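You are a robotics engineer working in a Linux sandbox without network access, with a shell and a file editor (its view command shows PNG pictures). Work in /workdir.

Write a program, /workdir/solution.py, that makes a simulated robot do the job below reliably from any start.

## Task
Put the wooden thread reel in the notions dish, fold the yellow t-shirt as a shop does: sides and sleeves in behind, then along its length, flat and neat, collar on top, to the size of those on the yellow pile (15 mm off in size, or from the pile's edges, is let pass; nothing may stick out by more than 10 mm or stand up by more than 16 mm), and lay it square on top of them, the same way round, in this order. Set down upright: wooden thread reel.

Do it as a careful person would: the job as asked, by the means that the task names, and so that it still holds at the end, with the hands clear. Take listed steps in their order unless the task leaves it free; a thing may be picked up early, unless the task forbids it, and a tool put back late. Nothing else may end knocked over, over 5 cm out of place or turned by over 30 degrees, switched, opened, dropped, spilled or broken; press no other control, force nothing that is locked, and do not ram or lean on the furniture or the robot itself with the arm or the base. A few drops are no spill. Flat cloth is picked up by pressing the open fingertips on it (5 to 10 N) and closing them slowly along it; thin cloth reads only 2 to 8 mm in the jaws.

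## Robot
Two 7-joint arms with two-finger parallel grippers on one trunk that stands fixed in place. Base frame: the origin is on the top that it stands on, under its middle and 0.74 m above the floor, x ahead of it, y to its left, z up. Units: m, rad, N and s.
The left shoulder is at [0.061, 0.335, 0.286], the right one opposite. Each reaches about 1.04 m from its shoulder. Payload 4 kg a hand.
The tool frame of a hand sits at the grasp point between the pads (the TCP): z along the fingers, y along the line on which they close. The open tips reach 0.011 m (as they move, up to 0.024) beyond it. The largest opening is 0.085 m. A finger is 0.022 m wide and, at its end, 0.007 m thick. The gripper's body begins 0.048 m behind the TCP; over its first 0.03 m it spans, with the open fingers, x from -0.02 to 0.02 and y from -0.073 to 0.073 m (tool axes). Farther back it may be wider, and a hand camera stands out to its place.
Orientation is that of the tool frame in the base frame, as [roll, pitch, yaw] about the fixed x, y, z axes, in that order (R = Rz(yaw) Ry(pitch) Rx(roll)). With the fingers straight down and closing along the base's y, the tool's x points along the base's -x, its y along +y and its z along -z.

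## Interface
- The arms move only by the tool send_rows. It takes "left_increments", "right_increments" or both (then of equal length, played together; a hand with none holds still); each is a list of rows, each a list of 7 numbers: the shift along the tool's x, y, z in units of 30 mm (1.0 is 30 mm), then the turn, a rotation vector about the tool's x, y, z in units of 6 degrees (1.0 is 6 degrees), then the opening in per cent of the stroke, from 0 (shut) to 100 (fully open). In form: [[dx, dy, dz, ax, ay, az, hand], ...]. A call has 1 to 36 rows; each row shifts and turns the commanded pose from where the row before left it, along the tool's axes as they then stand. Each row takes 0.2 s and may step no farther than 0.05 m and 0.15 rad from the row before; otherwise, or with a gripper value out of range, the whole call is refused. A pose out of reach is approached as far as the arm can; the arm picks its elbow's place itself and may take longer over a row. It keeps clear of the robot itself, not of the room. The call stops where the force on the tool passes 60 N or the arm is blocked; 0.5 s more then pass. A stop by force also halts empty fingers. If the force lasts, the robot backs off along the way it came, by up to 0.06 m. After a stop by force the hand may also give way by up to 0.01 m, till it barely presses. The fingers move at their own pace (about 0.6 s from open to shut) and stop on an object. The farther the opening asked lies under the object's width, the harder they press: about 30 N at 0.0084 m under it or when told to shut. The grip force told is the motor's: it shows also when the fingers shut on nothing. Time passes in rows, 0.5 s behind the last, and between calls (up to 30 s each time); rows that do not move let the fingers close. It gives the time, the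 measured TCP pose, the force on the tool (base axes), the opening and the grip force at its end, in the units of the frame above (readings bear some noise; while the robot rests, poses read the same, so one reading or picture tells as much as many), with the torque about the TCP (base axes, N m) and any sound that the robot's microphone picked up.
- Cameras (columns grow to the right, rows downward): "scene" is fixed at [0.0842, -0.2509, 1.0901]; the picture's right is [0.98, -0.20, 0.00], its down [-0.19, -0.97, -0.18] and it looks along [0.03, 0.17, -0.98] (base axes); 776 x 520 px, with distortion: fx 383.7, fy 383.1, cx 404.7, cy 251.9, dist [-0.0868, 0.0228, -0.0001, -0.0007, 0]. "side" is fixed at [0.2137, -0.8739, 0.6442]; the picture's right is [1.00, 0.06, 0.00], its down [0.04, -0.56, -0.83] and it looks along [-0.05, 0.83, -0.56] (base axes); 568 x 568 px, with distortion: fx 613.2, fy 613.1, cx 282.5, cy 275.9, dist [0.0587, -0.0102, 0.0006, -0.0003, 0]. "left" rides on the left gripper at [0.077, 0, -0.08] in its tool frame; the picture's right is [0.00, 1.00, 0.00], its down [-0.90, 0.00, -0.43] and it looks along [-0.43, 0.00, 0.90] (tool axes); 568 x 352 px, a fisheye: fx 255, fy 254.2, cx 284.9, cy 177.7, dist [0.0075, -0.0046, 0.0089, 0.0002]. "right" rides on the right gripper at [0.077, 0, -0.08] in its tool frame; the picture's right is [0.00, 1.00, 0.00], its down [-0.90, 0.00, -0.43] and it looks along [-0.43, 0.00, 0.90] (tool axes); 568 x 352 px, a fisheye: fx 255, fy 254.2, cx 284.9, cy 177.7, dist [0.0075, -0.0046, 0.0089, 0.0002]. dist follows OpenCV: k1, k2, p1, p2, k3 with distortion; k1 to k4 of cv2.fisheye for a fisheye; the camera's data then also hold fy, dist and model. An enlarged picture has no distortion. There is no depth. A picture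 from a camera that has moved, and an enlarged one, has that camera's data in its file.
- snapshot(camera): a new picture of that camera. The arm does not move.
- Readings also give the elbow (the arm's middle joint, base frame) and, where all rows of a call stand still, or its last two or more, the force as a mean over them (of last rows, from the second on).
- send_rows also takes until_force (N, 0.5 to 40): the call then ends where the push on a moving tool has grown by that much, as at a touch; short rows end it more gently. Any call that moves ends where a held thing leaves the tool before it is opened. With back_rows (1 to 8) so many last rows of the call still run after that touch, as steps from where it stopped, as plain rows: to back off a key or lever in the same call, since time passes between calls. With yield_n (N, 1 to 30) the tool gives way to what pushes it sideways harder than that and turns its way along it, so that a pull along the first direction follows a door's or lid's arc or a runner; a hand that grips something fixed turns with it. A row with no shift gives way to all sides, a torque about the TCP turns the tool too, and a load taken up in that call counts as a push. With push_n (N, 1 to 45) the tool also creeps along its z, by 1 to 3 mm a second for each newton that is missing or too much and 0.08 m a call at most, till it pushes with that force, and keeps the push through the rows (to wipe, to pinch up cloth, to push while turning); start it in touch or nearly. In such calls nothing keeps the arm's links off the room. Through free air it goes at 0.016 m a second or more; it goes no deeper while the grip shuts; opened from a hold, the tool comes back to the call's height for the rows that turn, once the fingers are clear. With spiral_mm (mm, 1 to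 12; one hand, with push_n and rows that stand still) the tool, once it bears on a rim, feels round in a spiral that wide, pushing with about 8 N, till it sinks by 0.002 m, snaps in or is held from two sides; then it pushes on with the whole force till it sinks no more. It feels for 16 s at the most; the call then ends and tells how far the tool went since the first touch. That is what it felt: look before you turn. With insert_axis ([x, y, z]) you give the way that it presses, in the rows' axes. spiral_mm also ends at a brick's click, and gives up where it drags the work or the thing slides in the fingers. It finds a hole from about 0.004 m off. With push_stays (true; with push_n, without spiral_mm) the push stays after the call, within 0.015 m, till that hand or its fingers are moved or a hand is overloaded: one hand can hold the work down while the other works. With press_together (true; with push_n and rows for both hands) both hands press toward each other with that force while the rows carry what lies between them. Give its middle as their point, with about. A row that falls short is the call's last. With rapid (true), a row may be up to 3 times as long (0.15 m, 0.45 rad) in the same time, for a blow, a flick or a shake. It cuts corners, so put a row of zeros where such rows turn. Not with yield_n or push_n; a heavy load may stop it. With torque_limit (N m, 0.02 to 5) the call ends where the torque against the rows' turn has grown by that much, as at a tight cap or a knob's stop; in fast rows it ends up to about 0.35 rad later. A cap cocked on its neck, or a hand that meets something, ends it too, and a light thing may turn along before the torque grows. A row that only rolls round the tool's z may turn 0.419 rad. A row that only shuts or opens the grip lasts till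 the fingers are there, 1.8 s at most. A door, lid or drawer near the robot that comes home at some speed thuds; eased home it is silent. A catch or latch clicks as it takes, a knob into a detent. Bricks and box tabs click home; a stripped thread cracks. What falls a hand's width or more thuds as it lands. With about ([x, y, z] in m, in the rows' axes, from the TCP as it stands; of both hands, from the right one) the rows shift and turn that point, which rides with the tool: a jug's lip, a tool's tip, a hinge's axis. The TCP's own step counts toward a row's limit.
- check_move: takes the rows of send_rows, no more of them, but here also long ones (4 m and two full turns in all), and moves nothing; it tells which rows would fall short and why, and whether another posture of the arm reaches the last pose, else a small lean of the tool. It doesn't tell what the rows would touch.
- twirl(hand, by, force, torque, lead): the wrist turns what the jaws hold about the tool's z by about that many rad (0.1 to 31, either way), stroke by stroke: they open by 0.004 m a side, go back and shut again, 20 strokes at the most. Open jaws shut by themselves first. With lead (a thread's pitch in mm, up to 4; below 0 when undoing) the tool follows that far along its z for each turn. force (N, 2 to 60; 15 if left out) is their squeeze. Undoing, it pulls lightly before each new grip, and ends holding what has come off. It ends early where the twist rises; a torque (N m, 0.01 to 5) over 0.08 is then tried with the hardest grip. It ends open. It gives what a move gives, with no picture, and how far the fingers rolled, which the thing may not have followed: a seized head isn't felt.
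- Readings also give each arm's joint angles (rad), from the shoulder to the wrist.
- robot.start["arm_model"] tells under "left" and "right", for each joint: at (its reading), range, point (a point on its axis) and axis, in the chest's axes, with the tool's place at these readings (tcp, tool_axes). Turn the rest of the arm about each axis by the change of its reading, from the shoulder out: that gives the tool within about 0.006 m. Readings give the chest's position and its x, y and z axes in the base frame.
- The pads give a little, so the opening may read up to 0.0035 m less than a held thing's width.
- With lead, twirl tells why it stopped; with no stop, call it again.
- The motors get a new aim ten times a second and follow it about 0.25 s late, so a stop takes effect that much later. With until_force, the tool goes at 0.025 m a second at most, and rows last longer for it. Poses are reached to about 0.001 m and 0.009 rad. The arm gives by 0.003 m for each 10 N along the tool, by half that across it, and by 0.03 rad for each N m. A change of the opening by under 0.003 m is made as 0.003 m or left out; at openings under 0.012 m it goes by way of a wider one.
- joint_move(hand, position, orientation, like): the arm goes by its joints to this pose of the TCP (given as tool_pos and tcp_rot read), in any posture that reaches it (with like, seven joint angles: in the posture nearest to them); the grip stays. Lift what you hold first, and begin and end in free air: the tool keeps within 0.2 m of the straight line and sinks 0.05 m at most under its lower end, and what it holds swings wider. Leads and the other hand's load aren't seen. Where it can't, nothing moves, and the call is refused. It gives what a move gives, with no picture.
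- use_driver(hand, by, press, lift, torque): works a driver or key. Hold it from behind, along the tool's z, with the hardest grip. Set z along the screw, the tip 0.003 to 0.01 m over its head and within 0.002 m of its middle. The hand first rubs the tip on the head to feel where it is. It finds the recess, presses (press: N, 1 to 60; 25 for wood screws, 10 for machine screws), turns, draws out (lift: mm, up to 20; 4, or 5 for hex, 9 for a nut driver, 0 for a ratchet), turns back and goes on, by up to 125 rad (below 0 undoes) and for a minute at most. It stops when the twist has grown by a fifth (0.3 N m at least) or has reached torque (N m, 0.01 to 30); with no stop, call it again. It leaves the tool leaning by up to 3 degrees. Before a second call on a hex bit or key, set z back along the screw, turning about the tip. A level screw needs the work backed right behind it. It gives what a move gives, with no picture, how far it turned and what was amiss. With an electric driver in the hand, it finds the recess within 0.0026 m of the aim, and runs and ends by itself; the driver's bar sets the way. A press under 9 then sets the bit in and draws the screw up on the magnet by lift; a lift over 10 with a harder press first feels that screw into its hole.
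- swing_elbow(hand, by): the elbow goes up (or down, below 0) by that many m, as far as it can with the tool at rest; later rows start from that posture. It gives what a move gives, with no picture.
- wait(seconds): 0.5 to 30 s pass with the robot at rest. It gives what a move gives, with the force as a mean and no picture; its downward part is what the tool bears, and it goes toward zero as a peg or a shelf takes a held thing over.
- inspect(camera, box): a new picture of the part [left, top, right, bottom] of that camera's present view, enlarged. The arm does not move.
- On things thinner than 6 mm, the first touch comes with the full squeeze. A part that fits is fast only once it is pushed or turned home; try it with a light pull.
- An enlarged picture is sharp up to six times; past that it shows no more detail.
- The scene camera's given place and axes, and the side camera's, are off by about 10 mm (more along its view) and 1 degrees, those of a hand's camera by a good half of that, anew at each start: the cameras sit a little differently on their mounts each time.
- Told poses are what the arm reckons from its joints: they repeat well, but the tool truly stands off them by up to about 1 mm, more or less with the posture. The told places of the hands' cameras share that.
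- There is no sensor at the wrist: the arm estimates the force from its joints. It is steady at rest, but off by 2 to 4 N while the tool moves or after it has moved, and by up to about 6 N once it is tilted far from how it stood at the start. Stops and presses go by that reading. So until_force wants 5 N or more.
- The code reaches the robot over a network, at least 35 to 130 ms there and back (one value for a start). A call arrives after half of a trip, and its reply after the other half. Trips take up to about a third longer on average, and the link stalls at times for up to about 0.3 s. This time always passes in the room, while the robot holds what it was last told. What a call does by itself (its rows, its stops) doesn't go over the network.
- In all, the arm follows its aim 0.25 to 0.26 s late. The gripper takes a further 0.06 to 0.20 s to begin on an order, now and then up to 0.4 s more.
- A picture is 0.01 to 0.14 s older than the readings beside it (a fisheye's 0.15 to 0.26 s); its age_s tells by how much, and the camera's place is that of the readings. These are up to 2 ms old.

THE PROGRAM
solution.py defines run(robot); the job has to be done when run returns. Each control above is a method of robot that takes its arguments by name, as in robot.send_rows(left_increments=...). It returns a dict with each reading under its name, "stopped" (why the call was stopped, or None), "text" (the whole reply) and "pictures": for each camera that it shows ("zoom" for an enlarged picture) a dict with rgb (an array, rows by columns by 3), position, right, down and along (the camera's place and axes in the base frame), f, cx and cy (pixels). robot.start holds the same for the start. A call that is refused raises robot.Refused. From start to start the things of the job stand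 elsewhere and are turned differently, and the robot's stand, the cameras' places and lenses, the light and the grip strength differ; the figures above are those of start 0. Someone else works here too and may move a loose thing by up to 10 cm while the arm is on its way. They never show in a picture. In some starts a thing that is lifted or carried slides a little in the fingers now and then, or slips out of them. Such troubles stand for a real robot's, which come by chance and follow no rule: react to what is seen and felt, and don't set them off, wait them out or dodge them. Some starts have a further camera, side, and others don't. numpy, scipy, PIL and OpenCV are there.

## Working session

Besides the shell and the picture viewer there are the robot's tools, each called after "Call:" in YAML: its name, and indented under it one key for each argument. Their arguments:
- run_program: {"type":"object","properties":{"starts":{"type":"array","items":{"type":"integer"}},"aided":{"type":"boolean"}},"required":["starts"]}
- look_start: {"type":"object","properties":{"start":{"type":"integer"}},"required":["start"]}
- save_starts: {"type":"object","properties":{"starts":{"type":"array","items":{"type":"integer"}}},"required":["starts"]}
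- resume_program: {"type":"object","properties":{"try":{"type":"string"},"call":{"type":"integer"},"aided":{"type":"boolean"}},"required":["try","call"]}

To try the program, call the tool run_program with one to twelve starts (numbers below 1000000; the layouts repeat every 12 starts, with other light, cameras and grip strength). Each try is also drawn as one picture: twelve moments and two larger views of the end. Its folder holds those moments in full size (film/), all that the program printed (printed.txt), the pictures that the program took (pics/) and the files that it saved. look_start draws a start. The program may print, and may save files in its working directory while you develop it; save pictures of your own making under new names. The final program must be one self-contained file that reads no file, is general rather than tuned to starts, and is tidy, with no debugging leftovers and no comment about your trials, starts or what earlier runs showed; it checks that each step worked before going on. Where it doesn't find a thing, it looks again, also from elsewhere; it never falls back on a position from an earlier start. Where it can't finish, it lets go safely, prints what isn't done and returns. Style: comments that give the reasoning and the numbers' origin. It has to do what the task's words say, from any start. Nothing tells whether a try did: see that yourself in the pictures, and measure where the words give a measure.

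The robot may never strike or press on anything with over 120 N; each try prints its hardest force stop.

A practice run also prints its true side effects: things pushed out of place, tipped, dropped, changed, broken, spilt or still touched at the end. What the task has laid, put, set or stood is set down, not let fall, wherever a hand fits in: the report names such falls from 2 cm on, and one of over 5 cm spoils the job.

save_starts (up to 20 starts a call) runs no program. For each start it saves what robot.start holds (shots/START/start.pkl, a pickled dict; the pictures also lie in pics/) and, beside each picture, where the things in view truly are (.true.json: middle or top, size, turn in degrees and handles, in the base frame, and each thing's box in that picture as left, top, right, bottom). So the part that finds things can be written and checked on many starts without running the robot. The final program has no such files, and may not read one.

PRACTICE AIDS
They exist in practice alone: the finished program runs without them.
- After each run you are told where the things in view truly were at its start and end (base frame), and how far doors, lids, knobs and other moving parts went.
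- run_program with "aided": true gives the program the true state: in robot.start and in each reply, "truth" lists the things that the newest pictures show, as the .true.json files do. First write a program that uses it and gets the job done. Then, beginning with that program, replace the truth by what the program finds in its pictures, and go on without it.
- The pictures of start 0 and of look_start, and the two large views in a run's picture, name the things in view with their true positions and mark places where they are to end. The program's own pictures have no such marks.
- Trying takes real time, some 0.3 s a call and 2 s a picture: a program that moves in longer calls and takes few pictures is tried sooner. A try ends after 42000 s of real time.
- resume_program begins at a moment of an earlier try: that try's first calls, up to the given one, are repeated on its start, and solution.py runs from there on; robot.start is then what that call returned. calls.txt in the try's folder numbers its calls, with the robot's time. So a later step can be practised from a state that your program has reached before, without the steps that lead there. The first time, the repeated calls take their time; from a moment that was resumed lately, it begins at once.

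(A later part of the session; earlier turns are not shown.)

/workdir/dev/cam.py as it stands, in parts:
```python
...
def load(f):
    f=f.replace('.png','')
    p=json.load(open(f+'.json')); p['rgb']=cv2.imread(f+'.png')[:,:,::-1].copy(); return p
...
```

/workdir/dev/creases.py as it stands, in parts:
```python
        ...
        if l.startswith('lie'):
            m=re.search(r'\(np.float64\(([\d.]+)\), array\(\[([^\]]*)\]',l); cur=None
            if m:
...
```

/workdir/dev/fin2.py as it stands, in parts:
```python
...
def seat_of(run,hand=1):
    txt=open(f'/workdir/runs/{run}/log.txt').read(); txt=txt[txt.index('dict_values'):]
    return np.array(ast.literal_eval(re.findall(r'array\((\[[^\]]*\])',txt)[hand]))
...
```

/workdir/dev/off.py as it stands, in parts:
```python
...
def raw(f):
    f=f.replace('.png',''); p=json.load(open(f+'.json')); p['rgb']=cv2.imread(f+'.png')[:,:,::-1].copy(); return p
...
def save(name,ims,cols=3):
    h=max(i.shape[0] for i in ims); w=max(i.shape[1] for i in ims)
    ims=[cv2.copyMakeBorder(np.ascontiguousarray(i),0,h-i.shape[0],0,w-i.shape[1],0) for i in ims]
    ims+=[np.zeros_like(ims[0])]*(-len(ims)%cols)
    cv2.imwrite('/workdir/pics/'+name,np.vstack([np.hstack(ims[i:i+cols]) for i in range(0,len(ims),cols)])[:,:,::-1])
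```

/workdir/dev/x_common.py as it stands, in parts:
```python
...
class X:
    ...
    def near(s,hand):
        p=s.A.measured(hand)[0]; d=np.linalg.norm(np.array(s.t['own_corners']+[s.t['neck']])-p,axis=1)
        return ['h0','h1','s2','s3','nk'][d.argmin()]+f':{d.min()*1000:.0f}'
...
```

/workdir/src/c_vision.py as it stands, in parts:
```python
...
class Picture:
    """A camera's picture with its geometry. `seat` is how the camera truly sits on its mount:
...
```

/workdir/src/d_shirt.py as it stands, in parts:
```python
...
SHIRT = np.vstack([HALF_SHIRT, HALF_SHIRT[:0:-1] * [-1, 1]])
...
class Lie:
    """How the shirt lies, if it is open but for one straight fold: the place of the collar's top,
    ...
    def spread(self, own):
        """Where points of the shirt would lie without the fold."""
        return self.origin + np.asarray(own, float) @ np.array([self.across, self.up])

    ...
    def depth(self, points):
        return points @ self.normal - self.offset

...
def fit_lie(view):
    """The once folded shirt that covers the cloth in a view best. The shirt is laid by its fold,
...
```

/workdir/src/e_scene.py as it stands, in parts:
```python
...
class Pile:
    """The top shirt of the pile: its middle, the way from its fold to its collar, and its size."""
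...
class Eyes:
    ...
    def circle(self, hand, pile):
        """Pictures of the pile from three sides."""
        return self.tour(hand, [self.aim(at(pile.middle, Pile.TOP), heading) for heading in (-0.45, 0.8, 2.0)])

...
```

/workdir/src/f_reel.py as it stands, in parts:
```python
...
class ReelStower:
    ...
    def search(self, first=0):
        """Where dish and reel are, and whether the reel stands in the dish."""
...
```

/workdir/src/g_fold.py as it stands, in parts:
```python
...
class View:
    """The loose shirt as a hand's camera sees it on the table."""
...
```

```bash
cd /workdir; cat dev/lies.py; cat dev/sheet.py; ls runs/033_start26/pics | head -5; for s in 27 30 32; do grep -B6 -A1 -E "^(CHECK|STEP MISHAP (st|a hand))" runs/033_start$s/log.txt | grep -v "^    T" | cut -c1-330 | head -60; done
```

```text
# lies.py : collect all standard looks (with the step before them) into dev/lies.pkl
exec(open('/workdir/dev/fits.py').read().split("if __name__")[0])
out=[]
for t in sys.argv[1:]:
  for r in sorted(glob.glob(f'/workdir/runs/{t}_*')):
    run=r.split('/')[-1]; prev=[]; last='-'
    for l in open(r+'/log.txt'):
        if l.startswith('STEP'): last=l[5:].strip()
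        elif l.startswith('    T ['): prev.append(last)
    for (f,pile,tr,op),before in zip(looks(run),prev):
        p=pic(f)
        kind='look' if 'right' in f and np.linalg.norm(p.place-(0.377,-0.31,0.44))<0.02 else 'trail' if 'left' in f and before=='across' else None
        if kind: out.append(dict(run=run,f=f,pile=(pile.middle,pile.up),truth=tr,open=op,before=before,kind=kind))
pickle.dump(out,open('/workdir/dev/lies.pkl','wb')); print(len(out))
import collections; print(collections.Counter((o['kind'],o['before'][:6]) for o in out))
# sheet.py kind before first count : contact sheet of recorded looks with truth marks
exec(open('/workdir/dev/off.py').read()); import pickle
D=[(i,o) for i,o in enumerate(pickle.load(open('/workdir/dev/lies.pkl','rb'))) if o['kind']==sys.argv[1] and o['before'].startswith(sys.argv[2]) and o['run'].startswith(sys.argv[5] if len(sys.argv)>5 else '')]
D=D[int(sys.argv[3]):int(sys.argv[3])+int(sys.argv[4])]; ims=[]
for i,o in D:
    plan=Plan(pic(o['f']),(0.08,-0.65) if o['kind']=='look' else (0.18,-0.52),(0.44,-0.07) if o['kind']=='look' else (0.44,-0.15),0.005,0.003 if o['kind']=='look' else 0.002)
    g=plan.rgb.astype(float); im=np.clip(g*150/np.median(g,(0,1))*[1.15,1,0.8],0,255).astype(np.uint8)
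    for p,col in zip(o['truth'],[(255,0,0),(255,0,255),(0,160,0),(0,255,255),(0,0,0)]): cv2.circle(im,tuple(int(round(v)) for v in plan.pixel(p)),2,col,-1)
    im=np.ascontiguousarray(im[::-1,::-1]); cv2.putText(im,f'{i}',(2,11),0,0.4,(0,0,160),1); ims.append(im)
save('a.png',ims,9); print(len(D))
000_left.json
000_left.png
000_right.json
000_right.png
000_scene.json
[237.0 r1637] go 21 rows {} arrived=True 
    L [0.42, 0.199, 0.285] F[-0.2, -0.9, -1.5] gap 84.8 gf 0.0 q[0.55, 0.21, 0.25, 1.7, -0.05, 1.24, -0.29]
    R [0.301, -0.31, 0.363] F[0.5, 0.7, 0.4] gap 85.2 gf 0.1 q[-0.04, -0.17, -0.09, 1.83, -0.01, 1.48, -0.05]
lie 0.082476 0.0 (np.float64(0.9393039049235993), array([ 0.316, -0.519, -0.619, -0.01 ,  0.102]))
STEP side
CHECK left hand would fall short: row 24 (row 24: the arm would meet the other arm; short by 0.013 m and 0.035 rad; no clear posture reaches the last pose from here; it does with the tool turned by [-0.227, -0.122, 0.0] rad about the base axes)
STEP MISHAP a hand does not get to its place
[239.4 r1661] go 5 rows {} arrived=True 
--
[240.6 r1673] go 3 rows {} arrived=True 
    L [0.42, 0.2, 0.284] F[0.7, 1.9, -0.3] gap 85.2 gf 0.2 q[0.57, 0.21, 0.28, 1.71, -0.06, 1.24, -0.28]
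    R [0.301, -0.311, 0.363] F[0.7, 0.2, 0.6] gap 84.8 gf 0.1 q[-0.04, -0.16, -0.09, 1.82, -0.02, 1.49, -0.05]
lie 0.082216 0.0 (np.float64(0.9540772532188841), array([ 0.32 , -0.518, -0.606, -0.006,  0.103]))
STEP side
CHECK left hand would fall short: row 24 (row 24: the arm would meet the robot's body; short by 0.006 m and 0.017 rad; no clear posture reaches the last pose from here; it does with the tool turned by [-0.209, -0.157, 0.0] rad about the base axes)
[247.4 r1737] go 29 rows {} arrived=False 
    >> left hand out of reach, approached as far as the arm can: row 24 (row 24: the arm would meet the robot's body; short by 0.006 m and 0.017 rad)
    L [0.131, -0.2, 0.1] F[0.2, 1.7, 0.5] gap 42.4 gf 0.1 q[1.29, 0.76, -0.25, 1.47, 0.21, 0.95, 0.12]
    R [0.341, -0.391, 0.096] F[-0.2, 0.6, 1.5] gap 42.0 gf 0.1 q[-0.18, 0.34, 0.04, 2.31, -0.02, 0.49, 0.1]
STEP MISHAP a hand does not get to its place
[248.8 r1751] go 5 rows {} arrived=False 
--
REFUSED jump
[284.6 r2069] go 23 rows {} arrived=False 
    >> stops so far: 1
    L [0.299, -0.071, 0.023] F[2.6, 2.2, 9.1] gap 46.0 gf 3.0 q[0.8, 0.78, -0.32, 1.82, 0.37, 0.57, 0.26]
    R [0.362, -0.43, 0.019] F[2.4, 8.7, 28.2] gap 48.4 gf 9.1 q[-0.4, 0.6, -0.05, 2.3, -0.09, 0.22, -0.6]
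STEP MISHAP a hand does not get to its place
[286.2 r2088] go 5 rows {} arrived=False stopped in row 5 (left hand): the held thing left the tool; the commanded pose is now the measured one
    L [0.42, 0.199, 0.283] F[-0.8, 0.6, 0.4] gap 84.9 gf 0.0 q[0.36, 0.21, 0.02, 1.7, -0.0, 1.23, -0.34]
[800.9 r6255] jump 
    R [0.303, -0.311, 0.362] F[-0.3, -0.1, -1.5] gap 85.2 gf 0.0 q[0.08, -0.16, 0.0, 1.83, 0.0, 1.48, -0.08]
lie 0.064732 0.0 (np.float64(0.8462277751081211), array([ 0.255, -0.535, -0.828, -0.113,  0.132]))
STEP side
CHECK left hand would fall short: row 24 (row 24: the arm would meet the robot's body; short by 0.006 m and 0.017 rad; no clear posture reaches the last pose from here; it does with the tool turned by [-0.244, -0.105, 0.0] rad about the base axes)
[807.4 r6282] go 29 rows {} arrived=False 
    >> left hand out of reach, approached as far as the arm can: row 24 (row 24: the arm would meet the robot's body; short by 0.006 m and 0.017 rad)
    L [0.144, -0.205, 0.101] F[0.1, 0.9, -0.6] gap 42.0 gf 0.1 q[1.15, 0.81, -0.48, 1.44, 0.41, 1.0, 0.17]
    R [0.306, -0.413, 0.098] F[-0.1, -1.5, -0.6] gap 42.3 gf 0.0 q[-0.18, 0.29, 0.18, 2.4, -0.12, 0.46, 0.1]
STEP MISHAP a hand does not get to its place
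[809.0 r6289] go 5 rows {} arrived=False 
    R [0.47, -0.351, 0.304] F[-0.8, 1.0, -0.4] gap 3.9 gf 33.9 q[0.45, 0.28, 0.68, 1.59, -0.18, 1.34, -1.32]
[153.3 r757] go 7 rows {'until_force': 5} arrived=False stopped in row 2 (right hand): the force on the tool changed by as much as was asked; the commanded pose now lies on the row's line, as far along as the tool got
    >> stopped in row 2 (right hand): the force on the tool changed by as much as was asked; the commanded pose now lies on the row's line, as far along as the tool got
    L [0.469, -0.133, 0.304] F[0.9, -1.9, 0.3] gap 4.7 gf 29.6 q[0.77, 0.82, -0.26, 0.63, 0.19, 1.7, 0.65]
    R [0.47, -0.403, 0.303] F[0.3, 2.7, 0.1] gap 3.9 gf 33.6 q[0.32, 0.31, 0.7, 1.57, -0.21, 1.35, -1.16]
span 0.24965096048464616
CHECK right hand would fall short: row 16 (row 16: the arm would meet the robot's body; short by 0.005 m and 0.017 rad; no clear posture reaches the last pose from here; it does with the tool turned by [-0.297, 0.297, 0.297] rad about the base axes)
[157.1 r827] go 16 rows {} arrived=True 
--
[158.9 r855] go 6 rows {} arrived=False stopped in row 4 (right hand): the arm was blocked (hand on the robot's body); the commanded pose is now the measured one
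    >> right hand out of reach, approached as far as the arm can: row 4 (row 4: the arm would meet the robot's body; short by 0.009 m and 0.07 rad)
    >> stops so far: 1
    >> stopped in row 4 (right hand): the arm was blocked (hand on the robot's body); the commanded pose is now the measured one
    L [0.163, -0.128, 0.054] F[1.0, 1.6, 0.9] gap 34.8 gf 0.1 q[1.2, 0.72, -0.23, 1.75, 0.23, 0.7, 0.02]
    R [0.123, -0.39, 0.049] F[0.6, 0.3, 0.3] gap 34.3 gf 0.2 q[-0.25, 0.77, 0.68, 2.47, -0.49, 0.75, -0.16]
STEP MISHAP stopped in row 4 (right hand): the arm was blocked (hand on the robot's body); the commanded pose is now the measured one
[160.1 r870] go 5 rows {} arrived=False stopped in row 2 (right hand): the arm was blocked (hand on the robot's body); the commanded pose is now the measured one
--
    R [0.384, -0.063, 0.221] F[2.0, 2.3, 6.6] gap 70.5 gf 0.4 q[0.82, 0.24, 0.06, 1.9, 0.12, 0.83, -0.87]
[191.1 r1134] go 19 rows {} arrived=False 
    >> stops so far: 4
    L [0.327, -0.038, 0.023] F[2.9, 4.6, 22.1] gap 42.4 gf 4.4 q[0.66, 0.76, -0.36, 1.87, 0.38, 0.52, 0.46]
    R [0.417, -0.311, 0.009] F[-1.8, -0.1, 5.5] gap 48.4 gf 1.7 q[0.17, 0.67, 0.22, 2.16, -0.52, 0.36, -0.94]
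STEP MISHAP a hand does not get to its place
[193.2 r1151] go 5 rows {} arrived=True 
```

```bash
cd /workdir; python3 dev/lies.py 022 031 033 | cut -c1-600; cat > dev/t3.py <<'E'
# crease results: fitted vs true neck
exec(open('/workdir/dev/fin2.py').read().split("if __na"+"me__=='__main__':\n  ims")[0])
D=[o for o in pickle.load(open('dev/lies.pkl','rb')) if o['kind']=='look' and o['before'] in('crease','side') and o['run'][:3]!='022']
out=[]
for o in D:
    v=View(Picture(raw(o['f']),seat_of(o['run'])),Pile(*o['pile']))
    if v.area<0.07: continue
    lie=fit_lie(v)
    if lie.match<0.85 or lie.up[1]>-0.8: continue
    out.append((o,v.outline,v.cloth[::5],v.print_area,lie.values,lie.match))
pickle.dump(out,open('dev/t3.pkl','wb')); print(len(out))
E
time python3 dev/t3.py; cat > dev/t4.py <<'E'
exec(open('/workdir/dev/off.py').read()); import pickle
for o,outline,cloth,pa,vals,match in pickle.load(open('dev/t3.pkl','rb')):
    lie=Lie(vals); t=o['truth']; s=np.sign(lie.across[0])
    own=lie.own(t[4])*[s,1]; far=max(t[2:4],key=lambda p:p[0]); near=min(t[2:4],key=lambda p:p[0])
    d=lie.depth(lie.spread([(0,-0.03),(0,-0.39)]))*1000
    print(o['run'][4:],o['before'][0],'U' if pa>2e-4 else 'D',f'{match:.2f} fit {d[0]:.0f}/{d[1]:.0f} true neck depth {lie.depth(t[4])*1000:.0f} own',(own*1000).round(),'near tip',round(228-lie.depth(near)*1000),'far tip u',round((lie.own(far)[0]*s-own[0])*1000))
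E
python3 dev/t4.py | sed 's/start//' | awk 'NR%2==0'
```

```text
631
Counter({('look', 'across'): 190, ('trail', 'across'): 129, ('look', 'crease'): 85, ('look', '-'): 54, ('look', 'trail'): 36, ('look', 'side'): 36, ('look', 'MISHAP'): 20, ('look', 'length'): 18, ('look', 'pile'): 18, ('look', 'heap'): 18, ('look', 'diagon'): 12, ('look', 'END th'): 9, ('look', 'END st'): 3, ('look', 'OFF'): 3})
96
13 c D 0.96 fit 87/103 true neck depth 84 own [ -3. -17.] near tip 102 far tip u 221
13 c D 0.96 fit 86/78 true neck depth 91 own [  5. -12.] near tip 97 far tip u 218
16 c D 0.97 fit 86/90 true neck depth 83 own [ -3. -13.] near tip 95 far tip u 220
17 c U 0.97 fit 88/89 true neck depth 85 own [ -4. -14.] near tip 95 far tip u 224
19 s U 0.93 fit 102/105 true neck depth 95 own [ -7. -27.] near tip 136 far tip u 231
20 c U 0.97 fit 95/101 true neck depth 92 own [ -3. -11.] near tip 102 far tip u 223
20 c D 0.97 fit 98/89 true neck depth 101 own [  3. -15.] near tip 111 far tip u 224
22 c D 0.96 fit 89/89 true neck depth 85 own [ -4. -12.] near tip 100 far tip u 221
25 c D 0.95 fit 75/79 true neck depth 85 own [ 10. -10.] near tip 89 far tip u 219
25 c D 0.95 fit 67/86 true neck depth 81 own [ 15. -12.] near tip 84 far tip u 208
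25 c D 0.94 fit 62/75 true neck depth 79 own [ 18. -12.] near tip 85 far tip u 201
25 s U 0.91 fit 101/126 true neck depth 103 own [  3. -18.] near tip 130 far tip u 216
25 c U 0.94 fit 56/72 true neck depth 60 own [  4. -14.] near tip 76 far tip u 215
25 c U 0.92 fit 43/68 true neck depth 51 own [ 10. -11.] near tip 74 far tip u 206
25 c U 0.90 fit 43/61 true neck depth 55 own [ 12. -14.] near tip 85 far tip u 200
25 c D 0.96 fit 85/81 true neck depth 93 own [  8. -14.] near tip 86 far tip u 219
26 c D 0.97 fit 82/90 true neck depth 82 own [  1. -14.] near tip 93 far tip u 220
27 c U 0.97 fit 71/71 true neck depth 71 own [ -1. -14.] near tip 91 far tip u 220
27 c U 0.94 fit 61/61 true neck depth 64 own [  3. -11.] near tip 89 far tip u 218
27 c U 0.93 fit 57/58 true neck depth 58 own [  1. -12.] near tip 85 far tip u 218
28 s D 0.93 fit 95/106 true neck depth 97 own [  2. -23.] near tip 140 far tip u 228
28 c D 0.96 fit 73/79 true neck depth 79 own [  6. -16.] near tip 93 far tip u 219
28 c D 0.96 fit 74/72 true neck depth 82 own [  8. -14.] near tip 91 far tip u 211
28 c D 0.94 fit 64/86 true neck depth 78 own [ 15. -14.] near tip 95 far tip u 201
29 c U 0.96 fit 78/108 true neck depth 72 own [ -4. -16.] near tip 92 far tip u 226
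30 s D 0.95 fit 93/116 true neck depth 93 own [  0. -23.] near tip 130 far tip u 223
30 c D 0.96 fit 72/84 true neck depth 81 own [  9. -11.] near tip 91 far tip u 214
30 c D 0.95 fit 73/86 true neck depth 84 own [ 11. -11.] near tip 91 far tip u 210
30 c D 0.95 fit 66/74 true neck depth 78 own [ 13. -10.] near tip 93 far tip u 203
30 c D 0.95 fit 81/66 true neck depth 86 own [  4. -14.] near tip 93 far tip u 218
30 c D 0.94 fit 63/63 true neck depth 82 own [ 19. -11.] near tip 88 far tip u 203
30 c D 0.92 fit 56/64 true neck depth 73 own [ 18. -13.] near tip 90 far tip u 197
31 s U 0.91 fit 98/105 true neck depth 90 own [ -8. -34.] near tip 138 far tip u 233
31 c U 0.97 fit 79/84 true neck depth 75 own [ -3. -13.] near tip 91 far tip u 227
32 s D 0.92 fit 94/104 true neck depth 99 own [  6. -25.] near tip 130 far tip u 227
32 c D 0.96 fit 78/75 true neck depth 86 own [  7. -11.] near tip 86 far tip u 220
33 c D 0.95 fit 82/63 true neck depth 87 own [  5. -14.] near tip 111 far tip u 217
33 c D 0.94 fit 63/72 true neck depth 79 own [ 16. -13.] near tip 87 far tip u 202
33 c D 0.93 fit 55/60 true neck depth 75 own [ 21. -12.] near tip 92 far tip u 195
33 s D 0.86 fit 99/109 true neck depth 80 own [-18. -42.] near tip 152 far tip u 231
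33 c D 0.97 fit 76/88 true neck depth 82 own [  7. -12.] near tip 90 far tip u 219
34 c D 0.97 fit 85/110 true neck depth 87 own [  4. -16.] near tip 95 far tip u 218
34 c D 0.96 fit 76/97 true neck depth 85 own [ 10. -11.] near tip 83 far tip u 208
34 c D 0.97 fit 75/86 true neck depth 82 own [  8. -16.] near tip 84 far tip u 212
34 c D 0.97 fit 82/98 true neck depth 87 own [  5. -14.] near tip 90 far tip u 220
34 c D 0.96 fit 71/89 true neck depth 83 own [ 13. -13.] near tip 86 far tip u 208
35 s U 0.91 fit 185/117 true neck depth 170 own [-18. -21.] near tip 190 far tip u 189
35 c D 0.96 fit 80/74 true neck depth 85 own [  4. -13.] near tip 93 far tip u 223
real	0m44.112s
user	0m40.000s
sys	0m4.415s
```

```bash
cd /workdir; cat > dev/t5.py <<'E'
exec(open('/workdir/dev/off.py').read()); import pickle
ims=[np.full((260,800,3),255,np.uint8) for _ in range(2)]
for o,outline,cloth,pa,vals,match in pickle.load(open('dev/t3.pkl','rb')):
    if o['before']!='crease' or match<0.93: continue
    lie=Lie(vals); t=o['truth']; s=np.sign(lie.across[0])
    P=(lie.own(outline)-lie.own(t[4]))*[s,1]
    for p in P: cv2.circle(ims[int(pa>2e-4)],(int(350+p[0]*3000),int(80-p[1]*3000)),1,(0,0,0),-1)
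for im in ims:
    cv2.polylines(im,[np.round((SHIRT-(0,-0.014))*[3000,-3000]+(350,80)).astype(np.int32)],True,(255,0,0),1)
save('a.png',ims,1)
E
python3 dev/t5.py
```

```text
(no output)
```

View /workdir/pics/a.png

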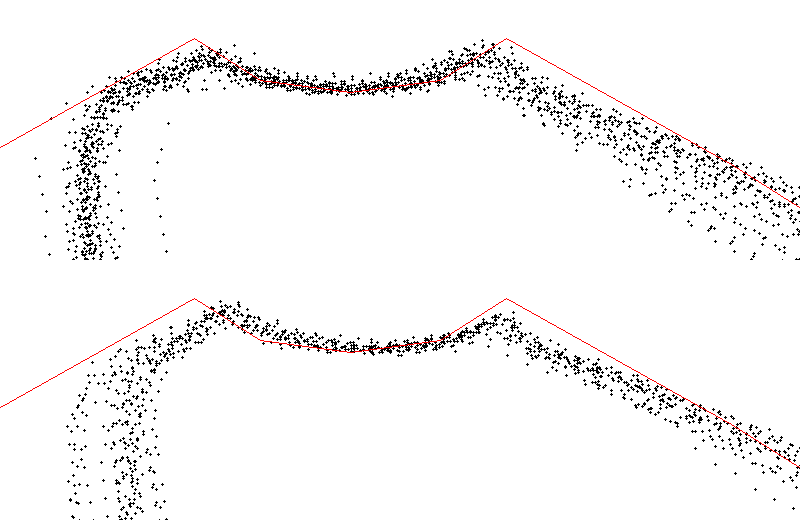

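```bash
cd /workdir; cat > dev/t6.py <<'E'
exec(open('/workdir/dev/off.py').read()); import pickle
def neck(lie,outline,lo=0.062,hi=0.062):
    own=lie.own(outline); own=own[own[:,1]>-0.07]
    best=[]
    for u in np.arange(-0.03,0.0301,0.001):
        d=own[:,0]-u; near=np.abs(d)<lo
        if near.sum()<10: continue
        a=np.abs(d[near]); miss=own[near,1]-np.where(a<0.046,0.011*(a/0.046)**2,0.011-0.5*(a-0.046))
        A=np.column_stack([np.ones(near.sum()),d[near]])
        miss=miss-np.median(miss)
        best.append((np.minimum(np.abs(miss),0.006).mean(),u))
    return min(best) if best else (1,0)
R={}
for o,outline,cloth,pa,vals,match in pickle.load(open('dev/t3.pkl','rb')):
    lie=Lie(vals); t=o['truth']; s=np.sign(lie.across[0])
    c,u=neck(lie,outline); tu=lie.own(t[4])[0]
    R.setdefault(o['before'][0]+('U' if pa>2e-4 else 'D'),[]).append((round(c*1e4),round(s*(u-tu)*1000),round(-s*tu*1000)))
for k,v in R.items(): print(k,sorted(v))
E
python3 dev/t6.py
```

```text
sU [(13, -2, 6), (13, 2, 6), (15, 1, 2), (17, 5, -3), (18, -8, 2), (19, -6, 21), (22, -10, 7), (22, -9, 15), (22, -2, 7), (23, -14, 6), (23, -11, 7), (23, -10, 8), (24, -17, 9), (26, -13, 6), (30, -12, 18)]
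cD [(8, -2, -5), (8, -1, -1), (8, 2, -4), (9, -5, -12), (9, -3, -9), (9, -3, -8), (9, -2, -6), (9, -1, -6), (9, 1, 4), (10, -4, -7), (10, -3, -7), (10, -2, -4), (10, -2, -3), (10, 1, -4), (10, 1, 3), (10, 3, 0), (10, 4, 3), (11, -6, -16), (11, -4, -8), (11, -2, -11), (11, -1, -5), (11, 0, -5), (12, -8, -13), (12, -1, -9), (12, 1, 1), (12, 1, 3), (13, -11, -15), (13, 0, -5), (13, 1, -5), (14, -13, -22), (14, -10, -21), (14, -5, -15), (14, -5, -8), (14, -3, -10), (14, -2, -13), (15, -9, -28), (16, -9, -18), (16, 11, -1), (17, -13, -34), (17, -7, -18), (18, -8, -19), (18, -4, -23), (20, -6, -10), (20, 12, -3), (23, -20, -25)]
cU [(6, 5, 3), (8, 1, 2), (9, 2, 4), (9, 6, 0), (10, 0, 1), (10, 3, 4), (10, 4, -3), (11, 5, 5), (11, 5, 6), (12, 3, 3), (12, 6, 1), (12, 11, 1), (13, 4, 1), (14, 5, -1), (15, 3, -5), (15, 4, 3), (15, 8, 2), (15, 11, 2), (16, 10, 5), (17, 4, 2), (17, 5, -4), (18, 3, -5), (18, 13, -1), (19, 7, -2), (19, 11, -3), (19, 19, 0), (20, 14, -4), (20, 15, -3), (24, 19, -10), (34, 18, -12)]
sD [(19, -1, -6), (22, -16, 5), (22, -12, 0), (22, -10, 5), (22, -7, -2), (31, -11, 18)]
```

```bash
cd /workdir; cat > dev/t7.py <<'E'
exec(open('/workdir/dev/off.py').read()); import re,ast
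for r in sorted(glob.glob('/workdir/runs/03[13]_*')):
    Ls=open(r+'/log.txt').read().split('\n'); T=None; lie=None; pend=None; prev=None
    for i,l in enumerate(Ls):
        if l.startswith('    T ['): T=np.array(ast.literal_eval(l[6:l.index(' neck')])+[ast.literal_eval(l[l.index('neck')+5:l.index(' open')])])[:,:2]
        elif l.startswith('lie'):
            m=re.search(r'\(np.float64\(([\d.]+)\), array\(\[([^\]]*)\]',l)
            lie=Lie([float(v) for v in m[2].split(',')]) if m else None
            if pend and lie:
                near=T[:2][T[:2,0].argmin()]; far=T[:2][T[:2,0].argmax()]
                print(pend,f'-> fit {lie.depth(lie.spread((0,-0.39)))*1000:.0f} true flap {lie.depth(near)*1000:.0f} far {lie.depth(far)*1000:.0f} neck {lie.depth(T[4])*1000:.0f}')
            pend=None
        elif l.startswith('STEP'):
            if l.startswith('STEP crease') and prev=='s':
                g=[x for x in Ls[i+1:i+12] if x.startswith(('    L','    R'))]
                P=[np.array(ast.literal_eval(x[6:x.index(']')+1]))[:2] for x in g[2:4]]; gaps=[x.split('gap')[1].split()[0] for x in g[2:4]]
                far=T[:2][T[:2,0].argmax()]; s=np.sign(lie.across[0])
                pend=f"{r[-7:]} far corner own {(lie.own(far)*[s,1]*1000).round()} pinch from corner {((far-P[0])@lie.across*s*1000):.0f} gaps {gaps} R from neck {(P[1]-T[4])@lie.across*s*1000:.0f}"
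            prev=l[5]
E
python3 dev/t7.py; python3 - <<'E'
import cv2,numpy as np,glob
def g(s,i):
    im=cv2.imread(glob.glob(f'/workdir/runs/033_start{s}/d{i:02d}_*')[0]); H,W=im.shape[:2]
    im=im[int(H*.1):int(H*.8),int(W*.3):int(W*.9)]; im=cv2.resize(im,None,fx=1.45,fy=1.45,interpolation=cv2.INTER_CUBIC)
    cv2.putText(im,f'{s}:{i}',(2,14),0,0.5,(0,0,0),1); return im
L=[(34,7),(34,8),(34,9),(34,10),(31,13),(31,14),(31,15),(31,16)]
ims=[g(*a) for a in L]
cv2.imwrite('/workdir/pics/a.png',np.vstack([np.hstack(ims[i:i+4]) for i in range(0,8,4)]))
E
```

```text
start13 far corner own [ 107. -388.] pinch from corner 31 gaps ['3.9', '3.6'] R from neck 98 -> fit 103 true flap 37 far 236 neck 84
start16 far corner own [ 124. -382.] pinch from corner 45 gaps ['4.4', '4.8'] R from neck 95 -> fit 91 true flap 50 far 227 neck 84
start17 far corner own [ 125. -387.] pinch from corner 46 gaps ['4.8', '4.4'] R from neck 97 -> fit 89 true flap 50 far 223 neck 85
start19 far corner own [ 128. -382.] pinch from corner 51 gaps ['4.0', '4.0'] R from neck 99 -> fit 81 true flap 52 far 211 neck 86
start20 far corner own [ 117. -392.] pinch from corner 40 gaps ['4.5', '4.7'] R from neck 101 -> fit 93 true flap 179 far -6 neck 178
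start20 far corner own [ 125. -396.] pinch from corner 48 gaps ['5.3', '4.7'] R from neck 111 -> fit 89 true flap 56 far 222 neck 100
start22 far corner own [ 126. -384.] pinch from corner 49 gaps ['3.7', '4.0'] R from neck 98 -> fit 90 true flap 52 far 224 neck 85
start25 far corner own [ 108. -387.] pinch from corner 31 gaps ['4.1', '3.7'] R from neck 82 -> fit 75 true flap 36 far 183 neck 80
start25 far corner own [ 121. -346.] pinch from corner 44 gaps ['3.7', '4.1'] R from neck 93 -> fit 81 true flap 51 far 213 neck 93
start26 far corner own [ 125. -378.] pinch from corner 49 gaps ['4.2', '4.6'] R from neck 92 -> fit 90 true flap 53 far 221 neck 82
start28 far corner own [ 121. -385.] pinch from corner 45 gaps ['4.8', '5.2'] R from neck 85 -> fit 88 true flap 48 far 214 neck 71
start29 far corner own [ 110. -389.] pinch from corner 34 gaps ['4.3', '3.5'] R from neck 91 -> fit 107 true flap 43 far 244 neck 72
start30 far corner own [ 129. -387.] pinch from corner 52 gaps ['3.9', '5.1'] R from neck 86 -> fit 90 true flap 59 far 227 neck 75
start30 far corner own [ 116. -384.] pinch from corner 37 gaps ['3.6', '3.9'] R from neck 87 -> fit 66 true flap 47 far 186 neck 86
start31 far corner own [ 128. -393.] pinch from corner 50 gaps ['4.5', '5.3'] R from neck 95 -> fit 98 true flap 60 far 233 neck 82
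start32 far corner own [ 123. -388.] pinch from corner 45 gaps ['3.9', '3.9'] R from neck 80 -> fit 92 true flap 55 far 239 neck 71
start33 far corner own [ 118. -386.] pinch from corner 41 gaps ['4.0', '3.5'] R from neck 101 -> fit 62 true flap 45 far 183 neck 87
start33 far corner own [ 122. -390.] pinch from corner 46 gaps ['4.0', '4.0'] R from neck 106 -> fit 101 true flap 55 far 241 neck 89
start34 far corner own [ 116. -394.] pinch from corner 39 gaps ['4.9', '4.3'] R from neck 97 -> fit 111 true flap 41 far 240 neck 88
start34 far corner own [ 125. -394.] pinch from corner 48 gaps ['4.3', '4.9'] R from neck 94 -> fit 98 true flap 47 far 230 neck 87
start35 far corner own [ 131. -379.] pinch from corner 54 gaps ['4.4', '5.6'] R from neck 92 -> fit 74 true flap 58 far 208 neck 85
```

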